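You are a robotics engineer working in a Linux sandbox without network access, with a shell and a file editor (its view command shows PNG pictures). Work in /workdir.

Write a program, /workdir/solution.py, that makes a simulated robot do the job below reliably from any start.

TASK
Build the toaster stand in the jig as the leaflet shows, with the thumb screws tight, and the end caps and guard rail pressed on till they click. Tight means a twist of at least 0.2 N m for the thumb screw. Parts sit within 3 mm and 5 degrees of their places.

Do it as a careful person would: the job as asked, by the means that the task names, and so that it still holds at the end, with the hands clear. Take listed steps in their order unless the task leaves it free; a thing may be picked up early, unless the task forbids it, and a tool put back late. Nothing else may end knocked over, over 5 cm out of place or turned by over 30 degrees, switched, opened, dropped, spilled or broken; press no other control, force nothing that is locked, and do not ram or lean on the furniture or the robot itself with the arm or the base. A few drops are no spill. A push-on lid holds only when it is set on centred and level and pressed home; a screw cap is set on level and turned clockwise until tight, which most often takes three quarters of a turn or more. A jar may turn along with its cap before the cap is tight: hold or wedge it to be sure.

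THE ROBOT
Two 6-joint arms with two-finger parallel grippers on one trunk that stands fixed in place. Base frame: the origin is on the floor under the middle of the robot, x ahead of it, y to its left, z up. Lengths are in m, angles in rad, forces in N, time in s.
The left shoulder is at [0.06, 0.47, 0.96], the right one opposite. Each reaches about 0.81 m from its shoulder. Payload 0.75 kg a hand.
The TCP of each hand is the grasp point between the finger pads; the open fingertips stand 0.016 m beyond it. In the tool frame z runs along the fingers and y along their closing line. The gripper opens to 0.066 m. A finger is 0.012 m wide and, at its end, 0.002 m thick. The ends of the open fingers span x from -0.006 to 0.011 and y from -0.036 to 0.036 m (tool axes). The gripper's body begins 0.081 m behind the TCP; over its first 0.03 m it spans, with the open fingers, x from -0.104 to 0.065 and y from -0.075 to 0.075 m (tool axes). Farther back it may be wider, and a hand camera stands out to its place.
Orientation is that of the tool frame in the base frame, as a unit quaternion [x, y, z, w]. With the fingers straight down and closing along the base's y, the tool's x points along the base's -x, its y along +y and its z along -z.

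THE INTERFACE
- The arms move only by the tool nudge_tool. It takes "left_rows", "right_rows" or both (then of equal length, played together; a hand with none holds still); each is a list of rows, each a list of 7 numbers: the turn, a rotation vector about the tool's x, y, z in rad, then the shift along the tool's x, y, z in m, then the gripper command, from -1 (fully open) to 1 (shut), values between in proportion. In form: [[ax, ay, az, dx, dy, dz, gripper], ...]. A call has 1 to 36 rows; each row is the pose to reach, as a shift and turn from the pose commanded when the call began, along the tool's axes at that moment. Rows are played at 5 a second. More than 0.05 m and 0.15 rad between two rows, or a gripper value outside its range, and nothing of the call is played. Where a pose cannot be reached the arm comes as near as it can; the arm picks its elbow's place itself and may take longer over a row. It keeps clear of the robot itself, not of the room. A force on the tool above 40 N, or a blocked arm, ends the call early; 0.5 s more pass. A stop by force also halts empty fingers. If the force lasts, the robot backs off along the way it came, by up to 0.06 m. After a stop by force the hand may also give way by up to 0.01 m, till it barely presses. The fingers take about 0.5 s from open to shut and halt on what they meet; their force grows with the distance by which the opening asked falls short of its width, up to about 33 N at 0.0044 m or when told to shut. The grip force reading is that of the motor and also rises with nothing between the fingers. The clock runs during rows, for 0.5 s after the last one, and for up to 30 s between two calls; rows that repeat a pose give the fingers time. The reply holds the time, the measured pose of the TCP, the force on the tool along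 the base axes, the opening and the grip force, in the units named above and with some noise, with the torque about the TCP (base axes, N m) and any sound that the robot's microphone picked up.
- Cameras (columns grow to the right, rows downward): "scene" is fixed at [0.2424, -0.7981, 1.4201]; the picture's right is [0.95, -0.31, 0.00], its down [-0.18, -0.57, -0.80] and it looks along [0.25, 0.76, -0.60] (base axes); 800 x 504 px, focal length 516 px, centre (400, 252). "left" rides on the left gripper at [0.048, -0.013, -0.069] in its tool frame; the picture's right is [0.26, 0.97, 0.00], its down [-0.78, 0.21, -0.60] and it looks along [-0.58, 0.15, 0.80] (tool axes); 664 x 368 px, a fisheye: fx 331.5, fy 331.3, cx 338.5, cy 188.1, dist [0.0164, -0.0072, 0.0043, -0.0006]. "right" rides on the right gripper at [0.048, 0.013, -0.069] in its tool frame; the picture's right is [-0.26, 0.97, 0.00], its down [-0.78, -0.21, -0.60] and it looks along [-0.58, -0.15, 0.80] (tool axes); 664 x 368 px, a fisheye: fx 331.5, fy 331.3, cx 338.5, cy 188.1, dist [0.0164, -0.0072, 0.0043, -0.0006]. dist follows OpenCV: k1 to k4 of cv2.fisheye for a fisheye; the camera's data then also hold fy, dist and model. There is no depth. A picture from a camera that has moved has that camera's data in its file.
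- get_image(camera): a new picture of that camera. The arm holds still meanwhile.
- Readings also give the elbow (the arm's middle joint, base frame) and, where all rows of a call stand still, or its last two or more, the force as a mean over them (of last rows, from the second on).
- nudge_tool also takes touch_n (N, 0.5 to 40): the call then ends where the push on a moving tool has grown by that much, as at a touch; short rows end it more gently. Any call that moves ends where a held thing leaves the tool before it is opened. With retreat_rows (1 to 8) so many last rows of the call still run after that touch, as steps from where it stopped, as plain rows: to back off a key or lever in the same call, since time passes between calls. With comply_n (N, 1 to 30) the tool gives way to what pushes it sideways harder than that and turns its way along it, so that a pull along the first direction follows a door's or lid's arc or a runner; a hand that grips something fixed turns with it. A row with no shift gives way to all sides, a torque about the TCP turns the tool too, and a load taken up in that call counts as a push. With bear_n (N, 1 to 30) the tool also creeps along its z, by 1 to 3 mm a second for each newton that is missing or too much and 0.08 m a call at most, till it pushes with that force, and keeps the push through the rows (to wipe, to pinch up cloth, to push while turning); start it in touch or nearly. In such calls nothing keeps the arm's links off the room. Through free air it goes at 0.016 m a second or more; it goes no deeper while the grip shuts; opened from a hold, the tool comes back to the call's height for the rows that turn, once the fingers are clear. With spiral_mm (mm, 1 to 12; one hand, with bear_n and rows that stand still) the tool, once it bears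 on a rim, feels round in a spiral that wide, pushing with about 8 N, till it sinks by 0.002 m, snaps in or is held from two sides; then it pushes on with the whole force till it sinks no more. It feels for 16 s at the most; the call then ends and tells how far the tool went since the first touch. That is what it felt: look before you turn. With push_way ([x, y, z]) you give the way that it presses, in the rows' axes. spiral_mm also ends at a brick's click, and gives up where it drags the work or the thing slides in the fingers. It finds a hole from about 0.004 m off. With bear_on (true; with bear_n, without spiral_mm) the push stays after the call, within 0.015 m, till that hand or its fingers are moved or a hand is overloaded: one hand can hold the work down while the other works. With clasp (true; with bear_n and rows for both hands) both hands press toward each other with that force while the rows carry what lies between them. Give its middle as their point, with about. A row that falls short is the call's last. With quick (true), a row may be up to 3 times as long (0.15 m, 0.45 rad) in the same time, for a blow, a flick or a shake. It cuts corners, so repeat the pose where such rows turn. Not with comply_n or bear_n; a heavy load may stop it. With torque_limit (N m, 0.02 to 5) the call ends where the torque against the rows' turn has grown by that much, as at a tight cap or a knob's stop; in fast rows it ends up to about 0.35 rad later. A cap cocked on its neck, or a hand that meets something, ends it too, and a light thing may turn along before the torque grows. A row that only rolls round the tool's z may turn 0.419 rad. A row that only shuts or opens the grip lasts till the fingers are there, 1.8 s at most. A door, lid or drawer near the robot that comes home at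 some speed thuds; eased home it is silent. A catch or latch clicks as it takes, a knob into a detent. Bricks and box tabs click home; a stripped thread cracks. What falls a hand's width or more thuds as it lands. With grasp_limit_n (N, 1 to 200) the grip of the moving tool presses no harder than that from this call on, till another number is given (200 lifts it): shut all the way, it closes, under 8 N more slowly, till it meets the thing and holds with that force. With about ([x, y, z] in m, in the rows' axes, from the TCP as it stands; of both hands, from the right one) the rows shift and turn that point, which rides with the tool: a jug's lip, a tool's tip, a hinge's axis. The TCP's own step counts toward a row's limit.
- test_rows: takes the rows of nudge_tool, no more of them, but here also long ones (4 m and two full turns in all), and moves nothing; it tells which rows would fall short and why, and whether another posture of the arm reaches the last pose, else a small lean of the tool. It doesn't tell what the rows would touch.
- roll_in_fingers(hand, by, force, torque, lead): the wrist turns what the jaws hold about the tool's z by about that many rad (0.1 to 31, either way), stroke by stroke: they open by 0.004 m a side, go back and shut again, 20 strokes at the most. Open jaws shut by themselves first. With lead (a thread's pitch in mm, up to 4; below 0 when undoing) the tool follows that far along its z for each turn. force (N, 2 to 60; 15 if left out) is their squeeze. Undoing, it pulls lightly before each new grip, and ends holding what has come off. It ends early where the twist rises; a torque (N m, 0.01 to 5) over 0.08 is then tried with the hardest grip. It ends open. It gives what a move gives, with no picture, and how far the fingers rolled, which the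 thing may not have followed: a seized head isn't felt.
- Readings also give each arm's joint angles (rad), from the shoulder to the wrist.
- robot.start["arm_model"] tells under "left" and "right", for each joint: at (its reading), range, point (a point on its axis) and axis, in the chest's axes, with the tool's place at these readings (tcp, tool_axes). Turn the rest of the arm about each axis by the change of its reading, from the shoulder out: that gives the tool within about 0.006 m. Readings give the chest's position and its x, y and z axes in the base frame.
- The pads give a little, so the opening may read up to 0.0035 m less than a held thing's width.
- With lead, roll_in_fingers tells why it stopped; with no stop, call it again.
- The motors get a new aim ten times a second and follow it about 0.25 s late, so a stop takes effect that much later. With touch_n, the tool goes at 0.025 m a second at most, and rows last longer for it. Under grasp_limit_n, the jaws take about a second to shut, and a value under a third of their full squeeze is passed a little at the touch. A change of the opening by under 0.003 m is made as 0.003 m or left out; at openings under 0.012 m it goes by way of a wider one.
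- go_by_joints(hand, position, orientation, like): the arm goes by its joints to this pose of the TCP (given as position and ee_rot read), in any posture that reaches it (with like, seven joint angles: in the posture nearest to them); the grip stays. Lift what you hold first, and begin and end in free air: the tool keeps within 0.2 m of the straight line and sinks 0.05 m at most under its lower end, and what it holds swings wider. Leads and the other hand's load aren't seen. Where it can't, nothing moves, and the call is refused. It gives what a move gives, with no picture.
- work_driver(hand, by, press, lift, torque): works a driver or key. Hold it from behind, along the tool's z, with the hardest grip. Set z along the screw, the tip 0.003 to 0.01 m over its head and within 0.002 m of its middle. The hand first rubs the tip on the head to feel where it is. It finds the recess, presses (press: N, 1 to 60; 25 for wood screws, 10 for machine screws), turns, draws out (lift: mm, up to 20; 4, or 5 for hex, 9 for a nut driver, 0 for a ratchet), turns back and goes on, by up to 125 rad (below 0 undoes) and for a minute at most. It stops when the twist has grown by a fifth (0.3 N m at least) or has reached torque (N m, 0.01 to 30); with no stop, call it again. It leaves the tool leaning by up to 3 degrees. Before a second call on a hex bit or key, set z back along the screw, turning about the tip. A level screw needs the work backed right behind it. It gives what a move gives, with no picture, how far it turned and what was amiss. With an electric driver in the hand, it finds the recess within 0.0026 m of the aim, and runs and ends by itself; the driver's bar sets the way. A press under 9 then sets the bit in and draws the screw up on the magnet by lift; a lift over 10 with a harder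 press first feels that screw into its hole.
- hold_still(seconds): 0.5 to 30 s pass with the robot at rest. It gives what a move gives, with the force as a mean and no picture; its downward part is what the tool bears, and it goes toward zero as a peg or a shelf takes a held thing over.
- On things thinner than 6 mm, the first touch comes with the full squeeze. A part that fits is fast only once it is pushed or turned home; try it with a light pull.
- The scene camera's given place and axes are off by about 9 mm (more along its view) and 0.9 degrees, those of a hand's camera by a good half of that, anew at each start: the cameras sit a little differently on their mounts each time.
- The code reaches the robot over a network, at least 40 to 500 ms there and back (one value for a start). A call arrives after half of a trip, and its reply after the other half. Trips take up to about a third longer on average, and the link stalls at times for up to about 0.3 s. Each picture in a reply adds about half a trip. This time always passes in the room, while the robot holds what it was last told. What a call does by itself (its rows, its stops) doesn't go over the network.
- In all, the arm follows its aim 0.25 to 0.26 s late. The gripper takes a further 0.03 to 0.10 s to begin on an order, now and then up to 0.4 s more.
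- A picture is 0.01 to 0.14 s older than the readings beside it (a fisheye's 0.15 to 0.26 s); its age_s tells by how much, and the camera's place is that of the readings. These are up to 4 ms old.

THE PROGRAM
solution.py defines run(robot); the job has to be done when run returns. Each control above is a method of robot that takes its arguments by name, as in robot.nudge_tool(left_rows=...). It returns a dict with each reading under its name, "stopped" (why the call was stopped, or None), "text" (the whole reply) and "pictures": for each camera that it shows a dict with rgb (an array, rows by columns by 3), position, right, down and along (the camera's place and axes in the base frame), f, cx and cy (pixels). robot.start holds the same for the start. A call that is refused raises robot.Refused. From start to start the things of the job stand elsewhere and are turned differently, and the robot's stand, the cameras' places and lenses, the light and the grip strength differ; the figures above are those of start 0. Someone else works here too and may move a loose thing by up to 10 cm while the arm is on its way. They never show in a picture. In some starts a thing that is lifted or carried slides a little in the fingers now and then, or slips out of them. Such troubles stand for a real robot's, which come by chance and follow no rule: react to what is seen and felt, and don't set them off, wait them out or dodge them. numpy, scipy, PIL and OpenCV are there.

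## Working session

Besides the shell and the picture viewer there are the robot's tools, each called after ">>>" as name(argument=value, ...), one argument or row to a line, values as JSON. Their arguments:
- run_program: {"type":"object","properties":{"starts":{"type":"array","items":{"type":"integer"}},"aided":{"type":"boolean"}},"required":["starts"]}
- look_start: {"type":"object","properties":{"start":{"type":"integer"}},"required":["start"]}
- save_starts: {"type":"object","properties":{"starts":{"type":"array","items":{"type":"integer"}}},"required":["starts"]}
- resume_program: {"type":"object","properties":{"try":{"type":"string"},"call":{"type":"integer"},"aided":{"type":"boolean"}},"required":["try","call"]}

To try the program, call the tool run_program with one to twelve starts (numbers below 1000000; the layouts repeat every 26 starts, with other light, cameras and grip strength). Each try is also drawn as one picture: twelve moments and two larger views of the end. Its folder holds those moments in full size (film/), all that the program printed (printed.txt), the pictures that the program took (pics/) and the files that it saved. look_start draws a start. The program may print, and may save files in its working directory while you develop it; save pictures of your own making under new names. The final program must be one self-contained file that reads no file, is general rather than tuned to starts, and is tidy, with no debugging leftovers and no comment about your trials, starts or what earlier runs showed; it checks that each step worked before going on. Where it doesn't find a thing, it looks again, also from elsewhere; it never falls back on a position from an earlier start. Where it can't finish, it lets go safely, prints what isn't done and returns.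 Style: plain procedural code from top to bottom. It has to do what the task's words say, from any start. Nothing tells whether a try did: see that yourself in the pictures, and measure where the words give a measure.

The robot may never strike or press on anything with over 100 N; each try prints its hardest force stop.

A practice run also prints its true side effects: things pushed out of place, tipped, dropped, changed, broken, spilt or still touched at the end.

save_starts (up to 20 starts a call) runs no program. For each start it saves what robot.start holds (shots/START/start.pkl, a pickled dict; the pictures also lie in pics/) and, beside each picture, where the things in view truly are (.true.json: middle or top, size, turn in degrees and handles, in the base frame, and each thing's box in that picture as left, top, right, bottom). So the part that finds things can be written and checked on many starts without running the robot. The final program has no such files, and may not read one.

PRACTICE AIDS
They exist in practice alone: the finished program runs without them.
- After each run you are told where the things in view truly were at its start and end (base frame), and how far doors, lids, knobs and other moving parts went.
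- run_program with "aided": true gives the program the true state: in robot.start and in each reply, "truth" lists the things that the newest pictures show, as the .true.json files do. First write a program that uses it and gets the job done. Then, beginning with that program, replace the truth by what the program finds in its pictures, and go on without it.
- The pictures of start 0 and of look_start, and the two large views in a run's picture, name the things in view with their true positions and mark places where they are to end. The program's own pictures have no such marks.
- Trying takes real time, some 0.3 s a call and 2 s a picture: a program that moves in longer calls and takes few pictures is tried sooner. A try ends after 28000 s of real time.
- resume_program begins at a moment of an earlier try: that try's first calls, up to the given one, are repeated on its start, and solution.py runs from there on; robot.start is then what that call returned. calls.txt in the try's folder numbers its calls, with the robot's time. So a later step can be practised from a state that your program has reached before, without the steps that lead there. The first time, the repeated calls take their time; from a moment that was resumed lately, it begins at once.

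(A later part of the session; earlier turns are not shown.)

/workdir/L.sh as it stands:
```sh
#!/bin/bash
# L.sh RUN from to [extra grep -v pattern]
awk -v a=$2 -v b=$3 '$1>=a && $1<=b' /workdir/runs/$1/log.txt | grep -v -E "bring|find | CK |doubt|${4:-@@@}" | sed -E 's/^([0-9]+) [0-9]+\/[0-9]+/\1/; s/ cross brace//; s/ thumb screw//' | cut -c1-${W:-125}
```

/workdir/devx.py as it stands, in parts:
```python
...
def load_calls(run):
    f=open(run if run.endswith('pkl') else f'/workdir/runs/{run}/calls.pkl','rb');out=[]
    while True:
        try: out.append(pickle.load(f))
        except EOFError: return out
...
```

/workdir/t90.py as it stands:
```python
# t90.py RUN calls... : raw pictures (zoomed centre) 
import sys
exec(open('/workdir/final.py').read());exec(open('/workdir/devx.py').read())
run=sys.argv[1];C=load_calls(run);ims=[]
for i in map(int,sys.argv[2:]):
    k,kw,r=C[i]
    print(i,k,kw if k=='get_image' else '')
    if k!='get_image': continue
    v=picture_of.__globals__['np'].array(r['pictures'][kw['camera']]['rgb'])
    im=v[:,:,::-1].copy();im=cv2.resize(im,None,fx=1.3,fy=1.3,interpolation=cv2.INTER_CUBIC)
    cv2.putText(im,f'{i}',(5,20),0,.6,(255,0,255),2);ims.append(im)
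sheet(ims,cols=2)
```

>>> run_program(
  starts=[157,159,160,161,162,165,167,169,172,178,168,175],
)

```text
start 157: the program ran to its end; ended at 2504 s after 1197 calls; force stops 0; side effects: none; picture: runs/044_start157/film.png
truly, at the start (base frame, m): assembly jig middle [0.553, -0.04, 0.764], turned -90.0 degrees; side frame middle [0.468, -0.41, 0.851], turned 90.0 degrees; side frame middle [0.468, -0.475, 0.851], turned 90.0 degrees; cross brace middle [0.447, -0.261, 0.764], turned 179.0 degrees; cross brace middle [0.468, -0.312, 0.764], turned 0.0 degrees; cross brace middle [0.468, -0.356, 0.764], turned 0.0 degrees; steel shelf middle [0.473, 0.272, 0.77], turned 0.0 degrees; utensil hook middle [0.354, 0.006, 0.754], turned -161.0 degrees; utensil hook middle [0.4, 0.119, 0.749], turned -179.0 degrees; utensil hook middle [0.376, -0.194, 0.754], turned -64.0 degrees; utensil hook middle [0.344, 0.071, 0.754], turned -98.0 degrees; utensil hook middle [0.352, -0.13, 0.754], turned 75.0 degrees; guard rail middle [0.473, 0.415, 0.781], turned 0.0 degrees; thumb screw middle [0.311, 0.113, 0.77], turned -90.0 degrees; end cap middle [0.311, -0.072, 0.758], turned -90.0 degrees; thumb screw middle [0.311, 0.067, 0.77], turned -90.0 degrees
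truly, at the end (base frame, m): assembly jig middle [0.554, -0.04, 0.764], turned -90.0 degrees; side frame middle [0.554, 0.09, 0.854], turned -90.0 degrees; side frame middle [0.553, -0.17, 0.854], turned 90.0 degrees; cross brace middle [0.494, -0.039, 0.809], turned -90.0 degrees; cross brace middle [0.554, -0.04, 0.809], turned -90.0 degrees; steel shelf middle [0.548, -0.04, 0.931], turned -90.0 degrees; utensil hook middle [0.442, 0.01, 0.925], turned -89.0 degrees; utensil hook middle [0.442, -0.139, 0.925], turned -90.0 degrees; utensil hook middle [0.442, 0.06, 0.925], turned -89.0 degrees; utensil hook middle [0.442, -0.09, 0.925], turned -92.0 degrees; utensil hook middle [0.442, -0.04, 0.926], turned -89.0 degrees; guard rail middle [0.632, -0.04, 0.958], turned -90.0 degrees; thumb screw middle [0.599, 0.1, 0.933], turned -46.0 degrees; end cap middle [0.656, 0.1, 0.956], turned -91.0 degrees; thumb screw middle [0.598, -0.179, 0.933], turned -174.0 degrees; end cap middle [0.451, 0.1, 0.956], turned -91.0 degrees
The toaster stand is built.

start 159: the program ran to its end; ended at 3446 s after 1502 calls; force stops 0; side effects: none; picture: runs/044_start159/film.png
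truly, at the start (base frame, m): assembly jig middle [0.573, -0.189, 0.764], turned 93.0 degrees; side frame middle [0.468, -0.56, 0.851], turned 90.0 degrees; side frame middle [0.468, -0.625, 0.851], turned 90.0 degrees; cross brace middle [0.468, -0.418, 0.764], turned 0.0 degrees; cross brace middle [0.468, -0.462, 0.764], turned 0.0 degrees; cross brace middle [0.468, -0.506, 0.764], turned 0.0 degrees; steel shelf middle [0.472, 0.119, 0.77], turned 2.0 degrees; utensil hook middle [0.349, -0.112, 0.754], turned -180.0 degrees; utensil hook middle [0.396, -0.354, 0.752], turned 159.0 degrees; utensil hook middle [0.368, -0.19, 0.784], turned -90.0 degrees; utensil hook middle [0.349, -0.25, 0.754], turned 133.0 degrees; utensil hook middle [0.351, -0.304, 0.754], turned -134.0 degrees; guard rail middle [0.468, 0.262, 0.781], turned 2.0 degrees; thumb screw middle [0.346, -0.044, 0.758], turned -167.0 degrees; end cap middle [0.311, -0.222, 0.758], turned -90.0 degrees; thumb screw middle [0.311, -0.083, 0.77], turned -90.0 degrees
truly, at the end (base frame, m): assembly jig middle [0.574, -0.189, 0.764], turned 93.0 degrees; side frame middle [0.568, -0.058, 0.854], turned -87.0 degrees; side frame middle [0.581, -0.319, 0.854], turned 93.0 degrees; cross brace middle [0.635, -0.185, 0.809], turned 93.0 degrees; cross brace middle [0.575, -0.188, 0.809], turned -87.0 degrees; cross brace middle [0.515, -0.191, 0.809], turned 93.0 degrees; steel shelf middle [0.569, -0.189, 0.931], turned -87.0 degrees; utensil hook middle [0.46, -0.144, 0.926], turned -88.0 degrees; utensil hook middle [0.458, -0.094, 0.925], turned -87.0 degrees; utensil hook middle [0.465, -0.245, 0.926], turned -86.0 degrees; utensil hook middle [0.463, -0.195, 0.925], turned -87.0 degrees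; utensil hook middle [0.468, -0.294, 0.925], turned -87.0 degrees; guard rail middle [0.653, -0.185, 0.958], turned -87.0 degrees; thumb screw middle [0.536, -0.331, 0.933], turned -101.0 degrees; end cap middle [0.479, -0.333, 0.956], turned 93.0 degrees; thumb screw middle [0.522, -0.051, 0.933], turned 98.0 degrees
back left thumb screw: it is not in its seat
hook: it is not where it was
The toaster stand is built.

start 160: the program ran to its end; ended at 3229 s after 1440 calls; force stops 1, the hardest at 40 N; side effects: none; picture: runs/044_start160/film.png
truly, at the start (base frame, m): assembly jig middle [0.603, -0.04, 0.764], turned -90.0 degrees; side frame middle [0.53, -0.4, 0.851], turned 90.0 degrees; side frame middle [0.53, -0.465, 0.851], turned 90.0 degrees; cross brace middle [0.53, -0.257, 0.764], turned 0.0 degrees; cross brace middle [0.524, -0.296, 0.764], turned 175.0 degrees; cross brace middle [0.53, -0.345, 0.764], turned 0.0 degrees; steel shelf middle [0.529, 0.268, 0.77], turned 1.0 degrees; utensil hook middle [0.418, 0.06, 0.784], turned -90.0 degrees; utensil hook middle [0.407, 0.107, 0.754], turned 68.0 degrees; utensil hook middle [0.424, -0.177, 0.754], turned 101.0 degrees; utensil hook middle [0.418, -0.09, 0.784], turned -90.0 degrees; utensil hook middle [0.418, -0.14, 0.784], turned -90.0 degrees; guard rail middle [0.527, 0.411, 0.781], turned 1.0 degrees; thumb screw middle [0.37, 0.09, 0.758], turned 6.0 degrees; end cap middle [0.361, -0.072, 0.758], turned -90.0 degrees; thumb screw middle [0.342, 0.048, 0.757], turned 134.0 degrees
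truly, at the end (base frame, m): assembly jig middle [0.588, -0.027, 0.764], turned -96.0 degrees; side frame middle [0.574, -0.156, 0.854], turned 84.0 degrees; side frame middle [0.601, 0.102, 0.854], turned -96.0 degrees; cross brace middle [0.529, -0.02, 0.809], turned 84.0 degrees; cross brace middle [0.588, -0.026, 0.809], turned 84.0 degrees; cross brace middle [0.648, -0.033, 0.809], turned 84.0 degrees; steel shelf middle [0.582, -0.026, 0.931], turned -96.0 degrees; utensil hook middle [0.482, 0.035, 0.926], turned -96.0 degrees; utensil hook middle [0.487, 0.085, 0.925], turned -98.0 degrees; utensil hook middle [0.476, -0.015, 0.925], turned -96.0 degrees; utensil hook middle [0.466, -0.114, 0.926], turned -95.0 degrees; utensil hook middle [0.471, -0.064, 0.926], turned -95.0 degrees; guard rail middle [0.666, -0.035, 0.958], turned -96.0 degrees; thumb screw middle [0.558, 0.117, 0.933], turned -8.0 degrees; end cap middle [0.675, -0.176, 0.956], turned -96.0 degrees; thumb screw middle [0.529, -0.161, 0.933], turned -111.0 degrees
back cross brace: it has snapped round in the fingers
middle cross brace: it has turned in the fingers
back left thumb screw: it has slipped out of the fingers
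front right thumb screw: it is not where it was
front left thumb screw: it has slipped out of the fingers
The toaster stand is built.

start 161: the program ran to its end; ended at 4329 s after 1627 calls; force stops 0; side effects: ts hook3 on the floor; picture: runs/044_start161/film.png
truly, at the start (base frame, m): assembly jig middle [0.553, -0.04, 0.764], turned -90.0 degrees; side frame middle [0.468, -0.41, 0.851], turned 90.0 degrees; side frame middle [0.468, -0.475, 0.851], turned 90.0 degrees; cross brace middle [0.468, -0.268, 0.764], turned 0.0 degrees; cross brace middle [0.468, -0.312, 0.764], turned 0.0 degrees; cross brace middle [0.468, -0.356, 0.764], turned 0.0 degrees; steel shelf middle [0.473, 0.272, 0.77], turned 0.0 degrees; utensil hook middle [0.311, 0.144, 0.756], turned -65.0 degrees; utensil hook middle [0.354, 0.008, 0.754], turned 82.0 degrees; utensil hook middle [0.396, -0.18, 0.765], turned 53.0 degrees; utensil hook middle [0.285, 0.122, 0.76], turned -150.0 degrees; utensil hook middle [0.351, -0.144, 0.754], turned -164.0 degrees; guard rail middle [0.473, 0.415, 0.781], turned 0.0 degrees; thumb screw middle [0.282, 0.093, 0.755], turned 129.0 degrees; end cap middle [0.311, -0.072, 0.758], turned -90.0 degrees; thumb screw middle [0.379, 0.118, 0.758], turned 12.0 degrees
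truly, at the end (base frame, m): assembly jig middle [0.553, -0.04, 0.764], turned -90.0 degrees; side frame middle [0.553, 0.09, 0.854], turned -90.0 degrees; side frame middle [0.554, -0.17, 0.854], turned 90.0 degrees; cross brace middle [0.554, -0.039, 0.809], turned -90.0 degrees; cross brace middle [0.493, -0.039, 0.809], turned -90.0 degrees; cross brace middle [0.614, -0.039, 0.809], turned -90.0 degrees; steel shelf middle [0.548, -0.04, 0.931], turned -90.0 degrees; utensil hook middle [0.442, 0.06, 0.926], turned -90.0 degrees; utensil hook middle [0.442, -0.04, 0.925], turned -90.0 degrees; utensil hook middle [0.441, -0.089, 0.926], turned -91.0 degrees; utensil hook middle [0.245, 0.06, 0.016], turned -152.0 degrees; utensil hook middle [0.441, 0.01, 0.925], turned -92.0 degrees; guard rail middle [0.632, -0.04, 0.958], turned -90.0 degrees; thumb screw middle [0.508, 0.1, 0.933], turned -14.0 degrees; end cap middle [0.451, -0.179, 0.956], turned 180.0 degrees; thumb screw middle [0.509, -0.179, 0.933], turned -143.0 degrees
front left thumb screw: it is not where it was
hook: it is not where it was
hook: the fingers have missed it
Not done: hook 1

start 162: the program ran to its end; ended at 2968 s after 1211 calls; force stops 0; side effects: none; picture: runs/044_start162/film.png
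truly, at the start (base frame, m): assembly jig middle [0.553, -0.19, 0.764], turned -90.0 degrees; side frame middle [0.468, -0.56, 0.851], turned 90.0 degrees; side frame middle [0.468, -0.625, 0.851], turned 90.0 degrees; cross brace middle [0.468, -0.418, 0.764], turned 0.0 degrees; cross brace middle [0.468, -0.462, 0.764], turned 0.0 degrees; cross brace middle [0.468, -0.506, 0.764], turned 0.0 degrees; steel shelf middle [0.473, 0.122, 0.77], turned 0.0 degrees; utensil hook middle [0.368, -0.09, 0.784], turned -90.0 degrees; utensil hook middle [0.377, -0.347, 0.754], turned 123.0 degrees; utensil hook middle [0.368, -0.19, 0.784], turned -90.0 degrees; utensil hook middle [0.352, -0.117, 0.754], turned -6.0 degrees; utensil hook middle [0.355, -0.225, 0.754], turned 17.0 degrees; guard rail middle [0.473, 0.265, 0.781], turned 0.0 degrees; thumb screw middle [0.277, -0.066, 0.749], turned 23.0 degrees; end cap middle [0.311, -0.222, 0.758], turned -90.0 degrees; thumb screw middle [0.311, -0.083, 0.77], turned -90.0 degrees
truly, at the end (base frame, m): assembly jig middle [0.554, -0.189, 0.764], turned -90.0 degrees; side frame middle [0.553, -0.059, 0.854], turned -90.0 degrees; side frame middle [0.554, -0.319, 0.854], turned 90.0 degrees; cross brace middle [0.494, -0.19, 0.809], turned -90.0 degrees; cross brace middle [0.614, -0.19, 0.809], turned -90.0 degrees; cross brace middle [0.554, -0.19, 0.809], turned 90.0 degrees; steel shelf middle [0.548, -0.19, 0.931], turned -90.0 degrees; utensil hook middle [0.442, -0.24, 0.925], turned -90.0 degrees; utensil hook middle [0.442, -0.29, 0.925], turned -90.0 degrees; utensil hook middle [0.442, -0.19, 0.925], turned -90.0 degrees; utensil hook middle [0.442, -0.14, 0.926], turned -89.0 degrees; utensil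 hook middle [0.442, -0.09, 0.925], turned -90.0 degrees; guard rail middle [0.633, -0.19, 0.958], turned -90.0 degrees; thumb screw middle [0.509, -0.329, 0.933], turned 61.0 degrees; end cap middle [0.452, -0.329, 0.956], turned -180.0 degrees; thumb screw middle [0.599, -0.329, 0.933], turned 153.0 degrees
shelf: it has turned in the fingers
The toaster stand is built.

start 165: the program ran to its end; ended at 3218 s after 1403 calls; force stops 0; side effects: none; picture: runs/044_start165/film.png
truly, at the start (base frame, m): assembly jig middle [0.553, -0.04, 0.764], turned -90.0 degrees; side frame middle [0.487, -0.409, 0.851], turned 89.0 degrees; side frame middle [0.486, -0.473, 0.851], turned 89.0 degrees; cross brace middle [0.491, -0.266, 0.764], turned -1.0 degrees; cross brace middle [0.49, -0.31, 0.764], turned -1.0 degrees; cross brace middle [0.488, -0.354, 0.764], turned -1.0 degrees; steel shelf middle [0.501, 0.269, 0.77], turned 1.0 degrees; utensil hook middle [0.378, 0.118, 0.754], turned 156.0 degrees; utensil hook middle [0.351, -0.17, 0.754], turned 92.0 degrees; utensil hook middle [0.337, -0.019, 0.755], turned -6.0 degrees; utensil hook middle [0.402, -0.038, 0.756], turned -165.0 degrees; utensil hook middle [0.361, -0.139, 0.784], turned -89.0 degrees; guard rail middle [0.499, 0.412, 0.781], turned 1.0 degrees; thumb screw middle [0.298, 0.113, 0.77], turned -89.0 degrees; end cap middle [0.302, -0.072, 0.758], turned -89.0 degrees; thumb screw middle [0.299, 0.067, 0.77], turned -89.0 degrees
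truly, at the end (base frame, m): assembly jig middle [0.553, -0.04, 0.764], turned -90.0 degrees; side frame middle [0.553, 0.09, 0.854], turned -90.0 degrees; side frame middle [0.553, -0.17, 0.854], turned 90.0 degrees; cross brace middle [0.612, -0.04, 0.809], turned -90.0 degrees; cross brace middle [0.552, -0.04, 0.809], turned -90.0 degrees; cross brace middle [0.492, -0.04, 0.809], turned -90.0 degrees; steel shelf middle [0.547, -0.04, 0.931], turned -90.0 degrees; utensil hook middle [0.441, -0.089, 0.925], turned -90.0 degrees; utensil hook middle [0.441, 0.06, 0.925], turned -90.0 degrees; utensil hook middle [0.441, 0.011, 0.925], turned -90.0 degrees; utensil hook middle [0.402, -0.038, 0.756], turned -165.0 degrees; utensil hook middle [0.44, -0.14, 0.925], turned -91.0 degrees; guard rail middle [0.631, -0.04, 0.958], turned -90.0 degrees; thumb screw middle [0.508, 0.1, 0.933], turned -64.0 degrees; end cap middle [0.45, -0.18, 0.956], turned 0.0 degrees; thumb screw middle [0.598, 0.1, 0.933], turned -20.0 degrees
back left thumb screw: it is not in its seat
front left thumb screw: it is not where it was
Not done: hook 3

start 167: the program ran to its end; ended at 3379 s after 1436 calls; force stops 0; side effects: none; picture: runs/044_start167/film.png
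truly, at the start (base frame, m): assembly jig middle [0.553, -0.04, 0.764], turned -90.0 degrees; side frame middle [0.468, -0.41, 0.851], turned 90.0 degrees; side frame middle [0.468, -0.475, 0.851], turned 90.0 degrees; cross brace middle [0.538, -0.254, 0.764], turned 169.0 degrees; cross brace middle [0.468, -0.312, 0.764], turned 0.0 degrees; cross brace middle [0.468, -0.356, 0.764], turned 0.0 degrees; steel shelf middle [0.46, 0.271, 0.77], turned -2.0 degrees; utensil hook middle [0.372, 0.028, 0.754], turned -111.0 degrees; utensil hook middle [0.375, -0.097, 0.784], turned 34.0 degrees; utensil hook middle [0.367, -0.039, 0.754], turned -140.0 degrees; utensil hook middle [0.373, -0.186, 0.754], turned 66.0 degrees; utensil hook middle [0.368, -0.14, 0.784], turned -90.0 degrees; guard rail middle [0.466, 0.414, 0.781], turned -2.0 degrees; thumb screw middle [0.311, 0.113, 0.77], turned -90.0 degrees; end cap middle [0.311, -0.072, 0.758], turned -90.0 degrees; thumb screw middle [0.311, 0.067, 0.77], turned -90.0 degrees
truly, at the end (base frame, m): assembly jig middle [0.553, -0.04, 0.764], turned -90.0 degrees; side frame middle [0.553, 0.09, 0.854], turned -90.0 degrees; side frame middle [0.553, -0.17, 0.854], turned 90.0 degrees; cross brace middle [0.494, -0.04, 0.809], turned -90.0 degrees; cross brace middle [0.614, -0.039, 0.809], turned 90.0 degrees; cross brace middle [0.554, -0.039, 0.809], turned -90.0 degrees; steel shelf middle [0.547, -0.04, 0.931], turned -90.0 degrees; utensil hook middle [0.441, -0.14, 0.926], turned -91.0 degrees; utensil hook middle [0.441, 0.01, 0.925], turned -89.0 degrees; utensil hook middle [0.441, -0.04, 0.925], turned -89.0 degrees; utensil hook middle [0.441, 0.06, 0.926], turned -91.0 degrees; utensil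 hook middle [0.441, -0.09, 0.925], turned -90.0 degrees; guard rail middle [0.631, -0.04, 0.958], turned -90.0 degrees; thumb screw middle [0.598, 0.1, 0.933], turned -41.0 degrees; end cap middle [0.656, 0.1, 0.956], turned 0.0 degrees; thumb screw middle [0.598, -0.179, 0.933], turned -143.0 degrees
front right end cap: it is not where it was
hook: it is not where it was
The toaster stand is built.

start 169: the program ran to its end; ended at 2792 s after 1156 calls; force stops 0; side effects: none; picture: runs/044_start169/film.png
truly, at the start (base frame, m): assembly jig middle [0.553, -0.09, 0.764], turned -90.0 degrees; side frame middle [0.468, -0.46, 0.851], turned 90.0 degrees; side frame middle [0.468, -0.525, 0.851], turned 90.0 degrees; cross brace middle [0.517, -0.276, 0.747], turned -1.0 degrees; cross brace middle [0.468, -0.362, 0.764], turned 0.0 degrees; cross brace middle [0.468, -0.406, 0.764], turned 0.0 degrees; steel shelf middle [0.473, 0.222, 0.77], turned 0.0 degrees; utensil hook middle [0.36, -0.004, 0.754], turned -153.0 degrees; utensil hook middle [0.368, -0.04, 0.784], turned -90.0 degrees; utensil hook middle [0.367, -0.085, 0.754], turned 79.0 degrees; utensil hook middle [0.363, -0.139, 0.754], turned -88.0 degrees; utensil hook middle [0.35, -0.254, 0.754], turned 111.0 degrees; guard rail middle [0.473, 0.365, 0.781], turned 0.0 degrees; thumb screw middle [0.347, 0.071, 0.758], turned -97.0 degrees; end cap middle [0.311, -0.122, 0.758], turned -90.0 degrees; thumb screw middle [0.288, 0.044, 0.756], turned 117.0 degrees
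truly, at the end (base frame, m): assembly jig middle [0.553, -0.09, 0.764], turned -90.0 degrees; side frame middle [0.554, 0.04, 0.854], turned -90.0 degrees; side frame middle [0.553, -0.22, 0.854], turned 90.0 degrees; cross brace middle [0.553, -0.09, 0.809], turned -90.0 degrees; cross brace middle [0.493, -0.09, 0.809], turned 90.0 degrees; steel shelf middle [0.548, -0.09, 0.931], turned -90.0 degrees; utensil hook middle [0.442, -0.19, 0.926], turned -90.0 degrees; utensil hook middle [0.442, -0.139, 0.925], turned -91.0 degrees; utensil hook middle [0.441, -0.041, 0.926], turned -90.0 degrees; utensil hook middle [0.441, -0.09, 0.925], turned -90.0 degrees; utensil hook middle [0.441, 0.01, 0.925], turned -90.0 degrees; guard rail middle [0.632, -0.09, 0.958], turned -90.0 degrees; thumb screw middle [0.599, 0.05, 0.933], turned 114.0 degrees; end cap middle [0.656, 0.05, 0.956], turned -88.0 degrees; thumb screw middle [0.509, 0.05, 0.933], turned -31.0 degrees; end cap middle [0.656, -0.229, 0.956], turned 0.0 degrees
The toaster stand is built.

start 172: the program ran to its end; ended at 3384 s after 1490 calls; force stops 0; side effects: none; picture: runs/044_start172/film.png
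truly, at the start (base frame, m): assembly jig middle [0.603, -0.24, 0.764], turned -90.0 degrees; side frame middle [0.518, -0.61, 0.851], turned 90.0 degrees; side frame middle [0.518, -0.675, 0.851], turned 90.0 degrees; cross brace middle [0.443, -0.477, 0.764], turned 1.0 degrees; cross brace middle [0.518, -0.512, 0.764], turned 0.0 degrees; cross brace middle [0.518, -0.556, 0.764], turned 0.0 degrees; steel shelf middle [0.523, 0.072, 0.77], turned 0.0 degrees; utensil hook middle [0.333, -0.129, 0.752], turned 11.0 degrees; utensil hook middle [0.401, -0.353, 0.754], turned 63.0 degrees; utensil hook middle [0.457, -0.244, 0.768], turned 0.0 degrees; utensil hook middle [0.447, -0.428, 0.745], turned 169.0 degrees; utensil hook middle [0.406, -0.284, 0.754], turned 11.0 degrees; guard rail middle [0.523, 0.215, 0.781], turned 0.0 degrees; thumb screw middle [0.361, -0.087, 0.77], turned -90.0 degrees; end cap middle [0.361, -0.272, 0.758], turned -90.0 degrees; thumb screw middle [0.404, -0.081, 0.758], turned -130.0 degrees
truly, at the end (base frame, m): assembly jig middle [0.604, -0.239, 0.764], turned -90.0 degrees; side frame middle [0.603, -0.109, 0.854], turned -90.0 degrees; side frame middle [0.604, -0.37, 0.854], turned 90.0 degrees; cross brace middle [0.544, -0.239, 0.809], turned 90.0 degrees; cross brace middle [0.604, -0.239, 0.809], turned -90.0 degrees; cross brace middle [0.664, -0.239, 0.809], turned 90.0 degrees; steel shelf middle [0.598, -0.24, 0.931], turned -90.0 degrees; utensil hook middle [0.492, -0.24, 0.926], turned -89.0 degrees; utensil hook middle [0.492, -0.19, 0.926], turned -89.0 degrees; utensil hook middle [0.492, -0.339, 0.925], turned -90.0 degrees; utensil hook middle [0.492, -0.29, 0.926], turned -89.0 degrees; utensil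 hook middle [0.492, -0.14, 0.925], turned -90.0 degrees; guard rail middle [0.683, -0.239, 0.958], turned -90.0 degrees; thumb screw middle [0.559, -0.38, 0.933], turned -35.0 degrees; end cap middle [0.707, -0.379, 0.956], turned 0.0 degrees; thumb screw middle [0.558, -0.099, 0.933], turned 174.0 degrees
middle cross brace: it has slipped out of the fingers
back left thumb screw: it has slipped out of the fingers
front right thumb screw: it is not where it was
front right thumb screw: it is not in its seat
hook: it is not where it was
hook: it has slipped out of the fingers
hook: it cannot be set in as it is held
The toaster stand is built.

start 178: the program ran to its end; ended at 4324 s after 1940 calls; force stops 0; side effects: none; picture: runs/044_start178/film.png
truly, at the start (base frame, m): assembly jig middle [0.603, -0.14, 0.764], turned -90.0 degrees; side frame middle [0.512, -0.509, 0.851], turned 94.0 degrees; side frame middle [0.516, -0.573, 0.851], turned 94.0 degrees; cross brace middle [0.502, -0.367, 0.764], turned 4.0 degrees; cross brace middle [0.505, -0.411, 0.764], turned 4.0 degrees; cross brace middle [0.508, -0.454, 0.764], turned 4.0 degrees; steel shelf middle [0.522, 0.164, 0.77], turned 0.0 degrees; utensil hook middle [0.418, -0.04, 0.784], turned -90.0 degrees; utensil hook middle [0.418, -0.09, 0.784], turned -90.0 degrees; utensil hook middle [0.422, 0.003, 0.754], turned -104.0 degrees; utensil hook middle [0.396, -0.215, 0.754], turned 99.0 degrees; utensil hook middle [0.429, -0.314, 0.754], turned 90.0 degrees; guard rail middle [0.523, 0.307, 0.781], turned 0.0 degrees; thumb screw middle [0.342, 0.032, 0.757], turned 114.0 degrees; end cap middle [0.361, -0.172, 0.758], turned -90.0 degrees; thumb screw middle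 [0.361, -0.033, 0.77], turned -90.0 degrees
truly, at the end (base frame, m): assembly jig middle [0.58, -0.166, 0.764], turned -92.0 degrees; side frame middle [0.586, -0.036, 0.854], turned -93.0 degrees; side frame middle [0.575, -0.296, 0.854], turned 88.0 degrees; cross brace middle [0.58, -0.167, 0.809], turned 88.0 degrees; cross brace middle [0.52, -0.164, 0.809], turned 88.0 degrees; cross brace middle [0.639, -0.169, 0.809], turned 88.0 degrees; steel shelf middle [0.574, -0.166, 0.931], turned -92.0 degrees; utensil hook middle [0.466, -0.212, 0.925], turned -92.0 degrees; utensil hook middle [0.468, -0.161, 0.925], turned -92.0 degrees; utensil hook middle [0.47, -0.111, 0.925], turned -93.0 degrees; utensil hook middle [0.464, -0.261, 0.925], turned -93.0 degrees; utensil hook middle [0.472, -0.062, 0.925], turned -92.0 degrees; guard rail middle [0.658, -0.17, 0.958], turned -92.0 degrees; thumb screw middle [0.53, -0.304, 0.933], turned -87.0 degrees; end cap middle [0.472, -0.302, 0.956], turned 178.0 degrees; thumb screw middle [0.631, -0.028, 0.933], turned -61.0 degrees
back left thumb screw: it is not in its seat
back left thumb screw: it is not felt to be tight
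front right thumb screw: it is not where it was
The toaster stand is built.

start 168: the program ran to its end; ended at 3853 s after 1917 calls; force stops 3, the hardest at 50 N; side effects: none; picture: runs/044_start168/film.png
truly, at the start (base frame, m): assembly jig middle [0.653, -0.19, 0.764], turned -90.0 degrees; side frame middle [0.568, -0.56, 0.851], turned 90.0 degrees; side frame middle [0.568, -0.625, 0.851], turned 90.0 degrees; cross brace middle [0.568, -0.418, 0.764], turned 0.0 degrees; cross brace middle [0.568, -0.462, 0.764], turned 0.0 degrees; cross brace middle [0.568, -0.506, 0.764], turned 0.0 degrees; steel shelf middle [0.563, 0.112, 0.77], turned -1.0 degrees; utensil hook middle [0.519, -0.103, 0.768], turned -104.0 degrees; utensil hook middle [0.468, -0.14, 0.784], turned -90.0 degrees; utensil hook middle [0.445, -0.212, 0.754], turned 35.0 degrees; utensil hook middle [0.462, -0.355, 0.754], turned 119.0 degrees; utensil hook middle [0.52, -0.203, 0.768], turned -5.0 degrees; guard rail middle [0.564, 0.255, 0.781], turned -1.0 degrees; thumb screw middle [0.456, -0.053, 0.758], turned -43.0 degrees; end cap middle [0.411, -0.222, 0.758], turned -90.0 degrees; thumb screw middle [0.411, -0.083, 0.77], turned -90.0 degrees
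truly, at the end (base frame, m): assembly jig middle [0.619, -0.197, 0.764], turned -98.0 degrees; side frame middle [0.637, -0.068, 0.854], turned -98.0 degrees; side frame middle [0.601, -0.325, 0.854], turned 82.0 degrees; cross brace middle [0.618, -0.197, 0.809], turned 82.0 degrees; cross brace middle [0.678, -0.205, 0.809], turned 82.0 degrees; cross brace middle [0.559, -0.188, 0.809], turned 82.0 degrees; steel shelf middle [0.613, -0.196, 0.931], turned -98.0 degrees; utensil hook middle [0.494, -0.28, 0.925], turned -98.0 degrees; utensil hook middle [0.501, -0.231, 0.925], turned -98.0 degrees; utensil hook middle [0.515, -0.132, 0.925], turned -98.0 degrees; utensil hook middle [0.522, -0.082, 0.925], turned -98.0 degrees; utensil hook middle [0.508, -0.181, 0.925], turned -98.0 degrees; guard rail middle [0.697, -0.207, 0.958], turned -98.0 degrees; thumb screw middle [0.594, -0.052, 0.933], turned -155.0 degrees; end cap middle [0.498, -0.32, 0.956], turned 172.0 degrees; thumb screw middle [0.555, -0.328, 0.933], turned -158.0 degrees
left side frame: it does not go in
back cross brace: it has slipped out of the fingers
front cross brace: it has slipped out of the fingers
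back left end cap: it has shifted in the fingers
hook: it is not where it was
hook 5: it cannot be set in as it is held
The toaster stand is built.

start 175: the program ran to its end; ended at 3136 s after 1352 calls; force stops 6, the hardest at 45 N; side effects: ts shelf is still touched; picture: runs/044_start175/film.png
truly, at the start (base frame, m): assembly jig middle [0.653, -0.14, 0.764], turned -90.0 degrees; side frame middle [0.565, -0.501, 0.851], turned 90.0 degrees; side frame middle [0.565, -0.566, 0.851], turned 90.0 degrees; cross brace middle [0.567, -0.359, 0.764], turned 0.0 degrees; cross brace middle [0.566, -0.403, 0.764], turned 0.0 degrees; cross brace middle [0.566, -0.447, 0.764], turned 0.0 degrees; steel shelf middle [0.573, 0.172, 0.77], turned 0.0 degrees; utensil hook middle [0.47, -0.03, 0.784], turned -90.0 degrees; utensil hook middle [0.469, -0.08, 0.784], turned -90.0 degrees; utensil hook middle [0.469, -0.13, 0.784], turned -90.0 degrees; utensil hook middle [0.446, -0.171, 0.754], turned 9.0 degrees; utensil hook middle [0.473, -0.31, 0.749], turned 73.0 degrees; guard rail middle [0.573, 0.315, 0.781], turned 0.0 degrees; thumb screw middle [0.413, 0.024, 0.77], turned -90.0 degrees; end cap middle [0.411, -0.161, 0.758], turned -90.0 degrees; thumb screw middle [0.488, 0.008, 0.758], turned 12.0 degrees
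truly, at the end (base frame, m): assembly jig middle [0.603, -0.193, 0.764], turned -96.0 degrees; side frame middle [0.589, -0.322, 0.854], turned 84.0 degrees; side frame middle [0.616, -0.063, 0.855], turned -96.0 degrees; cross brace middle [0.543, -0.187, 0.809], turned 84.0 degrees; cross brace middle [0.602, -0.192, 0.809], turned 84.0 degrees; cross brace middle [0.662, -0.199, 0.809], turned 84.0 degrees; steel shelf middle [0.597, -0.193, 0.931], turned -96.0 degrees; utensil hook middle [0.464, -0.029, 0.784], turned -96.0 degrees; utensil hook middle [0.459, -0.079, 0.784], turned -96.0 degrees; utensil hook middle [0.454, -0.128, 0.784], turned -96.0 degrees; utensil hook middle [0.428, -0.167, 0.754], turned 4.0 degrees; utensil hook middle [0.432, -0.033, 0.777], turned -6.0 degrees; guard rail middle [0.728, -0.222, 0.755], turned 64.0 degrees; thumb screw middle [0.633, -0.337, 0.933], turned -137.0 degrees; end cap middle [0.515, -0.043, 0.956], turned -6.0 degrees; thumb screw middle [0.572, -0.049, 0.933], turned 86.0 degrees
shelf: things are not where they were
guard rail: it is out of reach
guard rail: it has shifted in the fingers
guard rail: it has turned in the fingers
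jig: there is no way there
right hand: it is out of reach
Not done: guard rail, hook step
```

```bash
cd /workdir; rm -rf runs/044*/pics; grep -n -E "PLAN|TROUBLE" runs/044_start161/log.txt | grep -E "hook|TROUBLE|none" | sed -E 's/^[0-9]+:([0-9]+) [0-9]+\/[0-9]+/\1/' | cut -c1-130 | head -60; echo; grep -E "PLAN|TROUBLE" runs/044_start165/log.txt | grep -E "hook|TROUBLE|none" | sed -E 's/^([0-9]+) [0-9]+\/[0-9]+/\1/' | cut -c1-130 | head -40
```

```text
68 PLAN none
68 PLAN none
68 PLAN none
68 PLAN none
115 PLAN none
651 TROUBLE it is not where it was
1034 PLAN hook 27 direct 2.68 r t29 az112 m9 [-4  0 22] -> r t10 az1 m9 [-4  0 22] hook 2 0
1038 TROUBLE it is not where it was
1048 PLAN hook 23 stop 7.43 r t34 az15 m9 [-5 15 17] -> r t33 az51 m9 [-5 15 17]  0
1058 PLAN hook 23 stop 7.63 r t35 az14 m5 [-5 16 19] -> r t33 az36 m5 [-5 16 19]  0
1066 PLAN hook 23 direct 5.41 l t34 az37 m9 [-5 12 15] -> l t50 az-90 m9 [-5 12 15] hook 4 0
1076 PLAN hook 23 direct 2.33 l t35 az37 m5 [-5 12 17] -> l t49 az-89 m9 [-5 12 17] hook 4 0
1097 PLAN hook 25 hand over 7.54 r t21 az-18 m9 [ -9   0 -43] -> l t36 az-122 m9 [-5  7 20]  0
1102 TROUBLE it is not where it was
1115 PLAN hook 30 direct 6.67 r t7 az-41 m5 [-23   0 -31] -> r t60 az-0 m9 [-23   0 -31] hook 2 0
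1126 TROUBLE the fingers have missed it
1137 PLAN hook 24 stop 8.95 r t6 az72 m9 [ 3 14 -2] -> r t7 az108 m9 [ 3 14 -2]  0
1147 PLAN hook 24 stop 7.70 r t6 az73 m5 [ 4 14 -1] -> r t7 az61 m9 [ 4 14 -1]  0
1154 PLAN hook 24 direct 4.80 l t35 az-95 m9 [-5  8 20] -> l t50 az-90 m9 [-5  8 20] hook 3 0
1164 PLAN hook 24 direct 3.37 l t35 az-95 m5 [-5  7 20] -> l t48 az-91 m9 [-5  7 20] hook 3 0
1185 PLAN hook 28 hand over 11.20 l t35 az3 m3 [-18   0   5] -> r t5 az101 m9 [-5  3 20]  1
1190 TROUBLE it is not where it was
1201 PLAN hook 31 direct 6.12 l t6 az-148 m5 [-25   0 -33] -> l t75 az-0 m9 [-25   0 -33] hook 5 1
1209 PLAN hook 31 direct 2.91 l t6 az-151 m5 [-27   0 -34] -> l t75 az-1 m9 [-27   0 -34] hook 5 0
1230 PLAN none
1250 PLAN hook 32 direct 5.79 r t19 az-34 m9 [-23   0 -31] -> r t60 az-0 m9 [-23   0 -31] hook 1 0
1261 PLAN hook 32 direct 3.40 r t19 az-36 m5 [-24   0 -32] -> r t60 az-0 m9 [-24   0 -32] hook 2 0
1284 PLAN none
1490 PLAN none
1625 PLAN none
1625 PLAN none

69 PLAN none
69 PLAN none
69 PLAN none
69 PLAN none
544 TROUBLE it is not in its seat
809 TROUBLE it is not where it was
1129 PLAN hook 26 direct 2.49 r t2 az-1 m9 [-5  3 22] -> r t0 az162 m9 [-5  3 22] hook 1 0
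1141 PLAN hook 26 direct 2.21 r t3 az0 m5 [-5  3 23] -> r t1 az161 m9 [-5  3 23] hook 1 0
1165 PLAN hook 24 stop 7.55 r t46 az91 m9 [-5 11 -6] -> r t47 az96 m9 [-5 11 -6]  0
1174 PLAN hook 24 hand over 8.94 r t46 az91 m5 [-5 10 -6] -> l t58 az-98 m5 [-12   0  20]  0
1186 PLAN hook 24 direct 2.97 l t55 az-96 m5 [-13  -1  20] -> l t20 az-3 m5 [-13  -1  20] hook 5 0
1208 PLAN hook 25 stop 8.18 r t33 az-7 m9 [-5 17 -1] -> r t37 az87 m9 [-5 17 -1]  0
1220 PLAN hook 25 hand over 8.96 r t33 az-7 m5 [-5 16 -2] -> l t65 az-93 m9 [-14   0  19]  0
1233 PLAN hook 25 direct 3.41 l t63 az-89 m5 [-15   0  17] -> l t31 az0 m9 [-15   0  17] hook 4 0
1256 PLAN hook 27 hand over 8.66 l t16 az18 m9 [-11  10 -34] -> r t46 az151 m9 [-4  0 22]  0
1266 PLAN hook 27 hand over 7.60 l t16 az17 m5 [-12  12 -34] -> r t38 az74 m9 [-10   0  19]  0
1282 PLAN hook 27 direct 2.20 r t39 az76 m5 [-9  0 20] -> r t10 az-5 m9 [-9  0 20] hook 2 0
1303 PLAN none
1403 PLAN none
1403 PLAN none
1403 PLAN none
```

```bash
cd /workdir && grep -E "PLAN|TROUBLE|excess|from home|!!" runs/044_start175/log.txt | sed -E 's/^([0-9]+) [0-9]+\/[0-9]+/\1/' | cut -c1-150 | tail -75
```

```text
1343 TROUBLE it is out of reach
1343 excess 7.52 [-50.6 -52.8 0.2] [-6.6 -3.2 -0.2]
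1343 excess 7.52 [-50.6 -52.8 0.2] [-6.6 -3.2 -0.2]
1343 PLAN none
1343 TROUBLE it is out of reach
1343 PLAN none
1343 TROUBLE it is out of reach
1343 PLAN none
1343 TROUBLE it is out of reach
1343 PLAN none
1343 TROUBLE it is out of reach
1343 PLAN none
1343 TROUBLE it is out of reach
1343 PLAN none
1343 TROUBLE it is out of reach
1343 PLAN none
1343 TROUBLE it is out of reach
1343 PLAN none
1343 TROUBLE it is out of reach
1343 PLAN none
1343 TROUBLE it is out of reach
1343 PLAN none
1343 TROUBLE it is out of reach
1343 PLAN none
1343 TROUBLE it is out of reach
1343 PLAN none
1343 TROUBLE it is out of reach
1343 PLAN none
1343 TROUBLE it is out of reach
1343 PLAN none
1343 TROUBLE it is out of reach
1343 excess 7.52 [-50.6 -52.8 0.2] [-6.6 -3.2 -0.2]
1343 excess 7.52 [-50.6 -52.8 0.2] [-6.6 -3.2 -0.2]
1343 PLAN none
1343 TROUBLE it is out of reach
1343 PLAN none
1343 TROUBLE it is out of reach
1343 PLAN none
1343 TROUBLE it is out of reach
1343 PLAN none
1343 TROUBLE it is out of reach
1343 PLAN none
1343 TROUBLE it is out of reach
1343 PLAN none
1343 TROUBLE it is out of reach
1343 PLAN none
1343 TROUBLE it is out of reach
1343 PLAN none
1343 TROUBLE it is out of reach
1343 PLAN none
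1343 TROUBLE it is out of reach
1343 PLAN none
1343 TROUBLE it is out of reach
1343 PLAN none
1343 TROUBLE it is out of reach
1343 PLAN none
1343 TROUBLE it is out of reach
1343 PLAN none
1343 TROUBLE it is out of reach
1343 PLAN none
1343 TROUBLE it is out of reach
1343 from home [50.6 52.8 -0.2] -5.68
1345 !! nudge_tool stopped in row 34 (right hand): the force on the tool passed its limit at 40 N (the readings are from after the stop); the commande
1348 !! nudge_tool stopped in row 16 (right hand): the force on the tool passed its limit at 42 N (the readings are from after the stop); the commande
1348 TROUBLE there is no way there
1348 from home [50.6 52.8 -0.2] -5.68
1349 !! nudge_tool stopped in row 12 (right hand): the force on the tool passed its limit at 41 N (the readings are from after the stop); the commande
1350 !! nudge_tool stopped in row 10 (right hand): the force on the tool passed its limit at 45 N (the readings are from after the stop); the commande
1350 TROUBLE there is no way there
1350 from home [50.6 52.8 -0.2] -5.68
1351 !! nudge_tool stopped in row 9 (right hand): the force on the tool passed its limit at 44 N (the readings are from after the stop); the commanded
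1352 !! nudge_tool stopped in row 9 (right hand): the force on the tool passed its limit at 45 N (the readings are from after the stop); the commanded
1352 TROUBLE there is no way there
1352 TROUBLE it is out of reach
1352 TROUBLE it is out of reach
```

```bash
cd /workdir && grep -n "PLAN rail" runs/044_start175/log.txt | head -3; W=170 ./L.sh 044_start175 1180 1343 "sink|wiggled| view |PLAN none|out of reach|slide" | head -70
```

```text
858:1274 3718/176 PLAN rail 15 hand over 2.62 l t69 az41 m9 [-32  -6  64] -> r t12 az-0 m9 [34 -4 65]  0
871:1288 3748/178 PLAN rail 15 hand over 2.43 l t69 az41 m5 [-34  -7  65] -> r t42 az99 m9 [32 -4 66]  0
880:1293 3765/180 PLAN rail 15 hand over 2.31 l t77 az-9 m5 [-37  -3  63] -> r t14 az-114 m9 [33 -4 65]  0
1187 seen front right end cap 0.95 125.0 True
1187 PLAN cap 17 direct 5.46 r t65 az-51 m9 [ 4  4 20] -> r t65 az39 m9 [ 4  4 20] back left end cap 0
1190 before cap 17 (0.90 95) 
1192 before cap 17 (0.89 93) 
1194 shut 29.2 of 30.4
1197 lifted 29.2
1198 held 0.91 87.0 [-0.0 0.0 -0.0 0.0 0.0 -0.0] op 29.2
1198 mouth [0.0 0.0]
1198 PLAN cap 17 direct 5.19 r t66 az-50 m5 [ 4  4 19] -> r t66 az39 m9 [ 4  4 19] back left end cap 0
1202 held 0.78 99.0 [-0.4 0.5 -0.3 -0.2 -0.1 0.4] op 29.2
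1202 mouth [0.0 0.0]
1211 where 0.67 98.0 stray 0.66 101.0 [-1.4 1.5 0.1 -0.1 0.6 1.0]
1212 !! nudge_tool None (heard: snap)
1212 press 8 sunk 1.6 p [718.7 -61.9 966.8] F [11.0 4.4 14.7] T*10 [-0.2 2.6 0.7] op 29.2 ff 29.8 lag [-2.2 20.9 19.2 6.0 10.5 -11.7]
1216 PLAN cap 16 direct 2.61 r t2 az-12 m9 [ 0  3 21] -> r t0 az-2 m9 [ 0  3 21] front right end cap 0
1218 before cap 16 (0.96 49) 
1221 before cap 16 (0.95 62) 
1225 shut 20.7 of 21.8
1226 lifted 20.7
1227 held 0.93 92.0 [-0.0 -0.0 0.0 0.0 -0.0 -0.1] op 20.7
1227 mouth [0.0 -12.0]
1227 PLAN cap 16 direct 1.87 r t1 az-39 m5 [ 0  2 20] -> r t1 az70 m9 [ 0  2 20] front right end cap 0
1232 held 0.91 128.0 [0.2 -1.1 0.5 0.1 -0.3 -0.1] op 20.7
1232 mouth [0.0 -13.1]
1240 press 8 sunk 0.3 p [489.7 -320.2 967.5] F [4.7 3.3 21.4] T*10 [-0.3 3.9 -0.2] op 20.7 ff 31.0 lag [-1.2 17.0 4.4 -0.0 5.5 -4.1]
1241 !! nudge_tool None (heard: snap)
1241 press 14 sunk 1.1 p [489.6 -320.8 966.7] F [-8.6 -4.0 18.5] T*10 [3.8 0.5 -1.0] op 20.7 ff 31.4 lag [4.2 26.4 7.9 -6.4 4.2 -2.2]
1245 PLAN cap 18 direct 3.32 r t42 az-5 m9 [ 0 -9 16] -> r t40 az84 m9 [ 0 -9 16] front left end cap 0
1249 before cap 18 (0.97 52) 
1251 before cap 18 (0.97 60) 
1254 shut 20.7 of 21.8
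1255 lifted 20.7
1256 held 0.98 90.0 [-0.0 -0.0 -0.0 -0.0 -0.0 0.1] op 20.7
1256 mouth [0.0 -21.9]
1256 PLAN cap 18 direct 1.97 r t41 az-5 m5 [ 0 -8 16] -> r t41 az84 m9 [ 0 -8 16] front left end cap 0
1263 held 0.84 160.0 [0.5 -0.5 -0.0 0.5 -0.1 -0.0] op 20.7
1263 mouth [0.0 -28.6]
1269 where 0.84 164.0 stray 0.85 162.0 [-4.5 2.5 -0.1 -0.3 -0.3 2.8]
1270 !! nudge_tool None (heard: snap)
1270 press 8 sunk 3.3 p [516.8 -46.9 962.7] F [2.1 2.1 12.8] T*10 [4.1 2.3 0.5] op 20.7 ff 30.9 lag [-1.8 16.0 5.5 -19.7 13.3 -0.1]
1274 PLAN rail 15 hand over 2.62 l t69 az41 m9 [-32  -6  64] -> r t12 az-0 m9 [34 -4 65]  0
1277 before rail 15 (0.91 112) 
1280 before rail 15 (0.88 124) 
1282 shut 4.80 of 6.00
1284 tray 0.93 64.0 0.93 
1286 tray 0.94 67.0 0.94 
1287 lifted 4.80
1288 held 0.84 107.0 [0.0 0.0 -0.0 -0.0 0.0 0.0] op 4.8
1288 PLAN rail 15 hand over 2.43 l t69 az41 m5 [-34  -7  65] -> r t42 az99 m9 [32 -4 66]  0
1290 held far 0.50 132.0 [5.8 13.0 12.7 -3.8 11.4 -9.8]
1290 held 0.24 106.0 [-0.5 0.5 -0.2 -1.7 -0.2 1.0] op 4.8
1293 held far 0.72 118.0 [9.8 22.2 24.3 -10.6 19.5 -13.5]
1293 held 0.42 199.0 [-0.5 0.5 -0.2 -1.7 -0.2 1.0] op 4.8
1293 PLAN rail 15 hand over 2.31 l t77 az-9 m5 [-37  -3  63] -> r t14 az-114 m9 [33 -4 65]  0
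1295 held far 0.57 169.0 [-0.8 -4.5 1.9 6.6 -1.0 1.8]
1295 held 0.55 163.0 [1.1 34.7 0.7 -4.9 0.1 -6.1] op 4.8
1298 held far 0.63 248.0 [-3.1 -2.1 0.9 6.4 -1.9 7.8]
1298 held 0.58 254.0 [1.1 34.7 0.7 -4.9 0.1 -6.1] op 4.8
1300 before rail 15 (0.71 164) 
1302 before rail 15 (0.75 180) 
1304 shut 3.00 of 6.00
1308 held 0.95 43.0 [-0.0 -0.0 -0.0 -0.0 0.1 -0.0] op 3.0
1308 PLAN rail 15 direct 0.67 r t16 az-101 m5 [35 -4 65] -> r t45 az-4 m9 [35 -4 65] guard rail 0
1325 rail 0.61 486.0 [6.5 -4.6 6.2 -3.8 9.6 10.4]
1325 rail 0.61 490.0 [6.9 6.0 9.2 -12.3 10.4 10.7]
1325 rail 0.64 481.0 [7.1 0.7 8.0 -6.5 7.8 9.8]
1325 rail 0.64 482.0 [6.8 -0.3 7.7 -6.3 8.8 9.9]
1325 TROUBLE it has shifted in the fingers
1325 PLAN rail 15 direct 0.38 r t44 az-4 m5 [35 -4 65] -> r t45 az-3 m9 [35 -4 65] guard rail 0
1343 rail 0.61 537.0 [8.7 4.3 8.1 -8.0 9.5 7.5]
```

View /workdir/runs/044_start175/film.png

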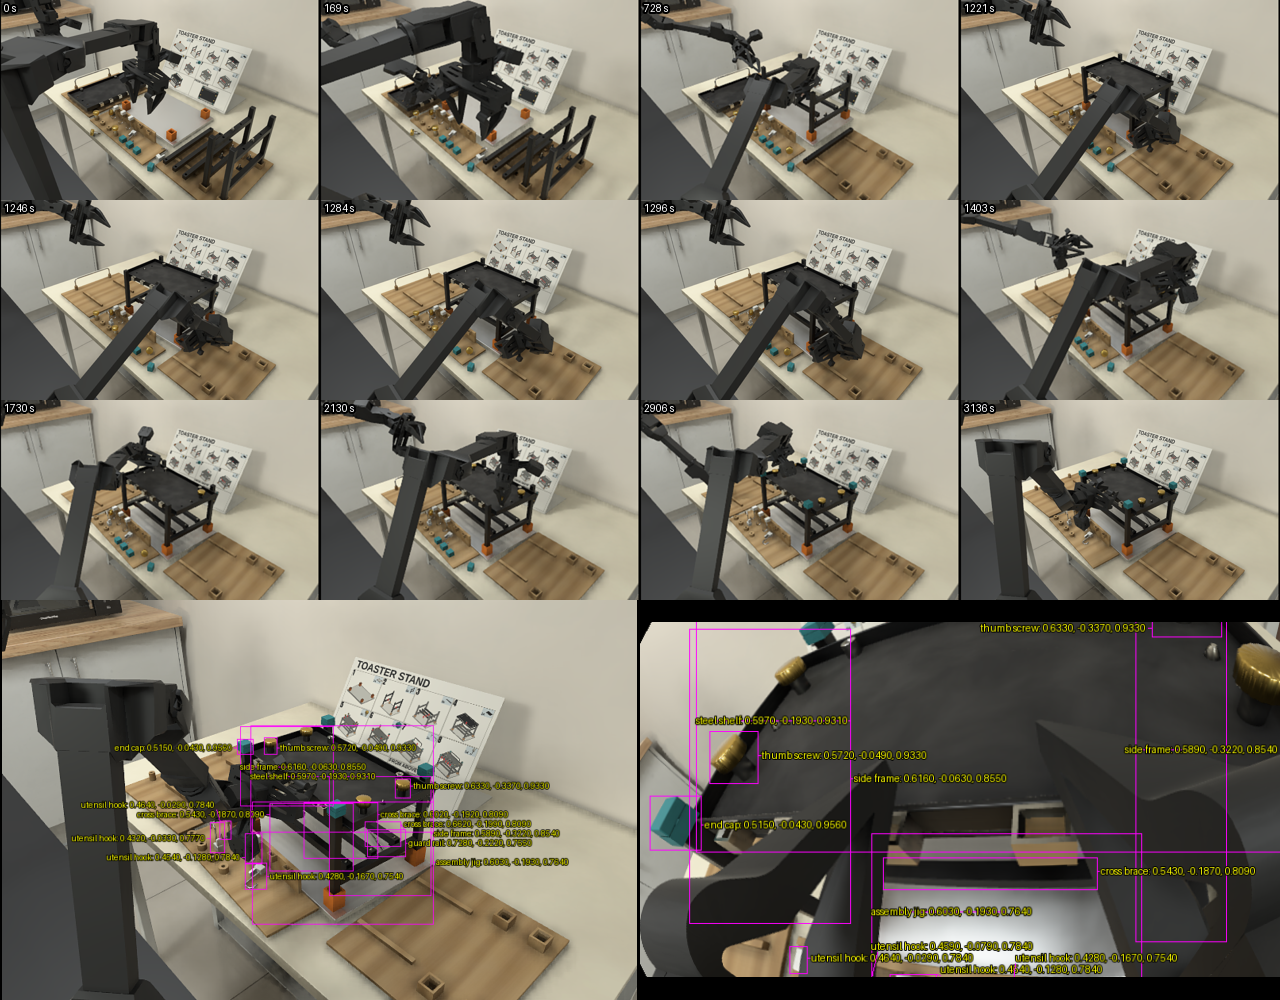

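```bash
cd /workdir && W=170 ./L.sh 044_start175 1343 1343 "sink|wiggled| view |out of reach|slide" | head -8; python - <<'E'
exec(open('/workdir/final.py').read());exec(open('/workdir/devx.py').read())
C=load_calls('044_start175')
print([(i,C[i][1]['camera']) for i in range(1274,1344) if C[i][0]=='get_image'])
E
python t90.py 044_start175 1288 1290 1293 1298 1302 1308; ls runs/044_start175/snap | tr '\n' ' ' | tail -c 300
```

```text
1343 rail 0.61 537.0 [8.7 4.3 8.1 -8.0 9.5 7.5]
1343 rail 0.63 519.0 [6.4 -19.2 5.9 15.6 10.5 11.7]
1343 rail 0.80 502.0 [5.4 -31.4 4.8 27.1 9.6 16.9]
1343 rail 0.86 498.0 [6.2 -33.6 4.7 27.0 9.9 18.7]
1343 TROUBLE it has turned in the fingers
1343 PLAN none
1343 PLAN none
1343 PLAN none
[(1277, 'left'), (1280, 'left'), (1284, 'left'), (1286, 'left'), (1288, 'left'), (1290, 'left'), (1293, 'right'), (1295, 'left'), (1298, 'right'), (1300, 'right'), (1302, 'right'), (1308, 'right'), (1310, 'right'), (1313, 'left'), (1317, 'left'), (1321, 'left'), (1323, 'left'), (1325, 'left'), (1327, 'right'), (1329, 'left'), (1334, 'left'), (1336, 'left'), (1338, 'left'), (1343, 'left')]
1288 get_image {'camera': 'left'}
1290 get_image {'camera': 'left'}
1293 get_image {'camera': 'right'}
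1298 get_image {'camera': 'right'}
1302 get_image {'camera': 'right'}
1308 get_image {'camera': 'right'}
 522.jpg 59.jpg 619.jpg 62.jpg 621.jpg 641.jpg 643.jpg 648.jpg 650.jpg 652.jpg 656.jpg 659.jpg 66.jpg 661.jpg 676.jpg 68.jpg 73.jpg 741.jpg 744.jpg 748.jpg 75.jpg 753.jpg 755.jpg 757.jpg 763.jpg 774.jpg 78.jpg 82.jpg 84.jpg 89.jpg 909.jpg 91.jpg 913.jpg 917.jpg 921.jpg 926.jpg 94.jpg 940.jpg 98.jpg 
```

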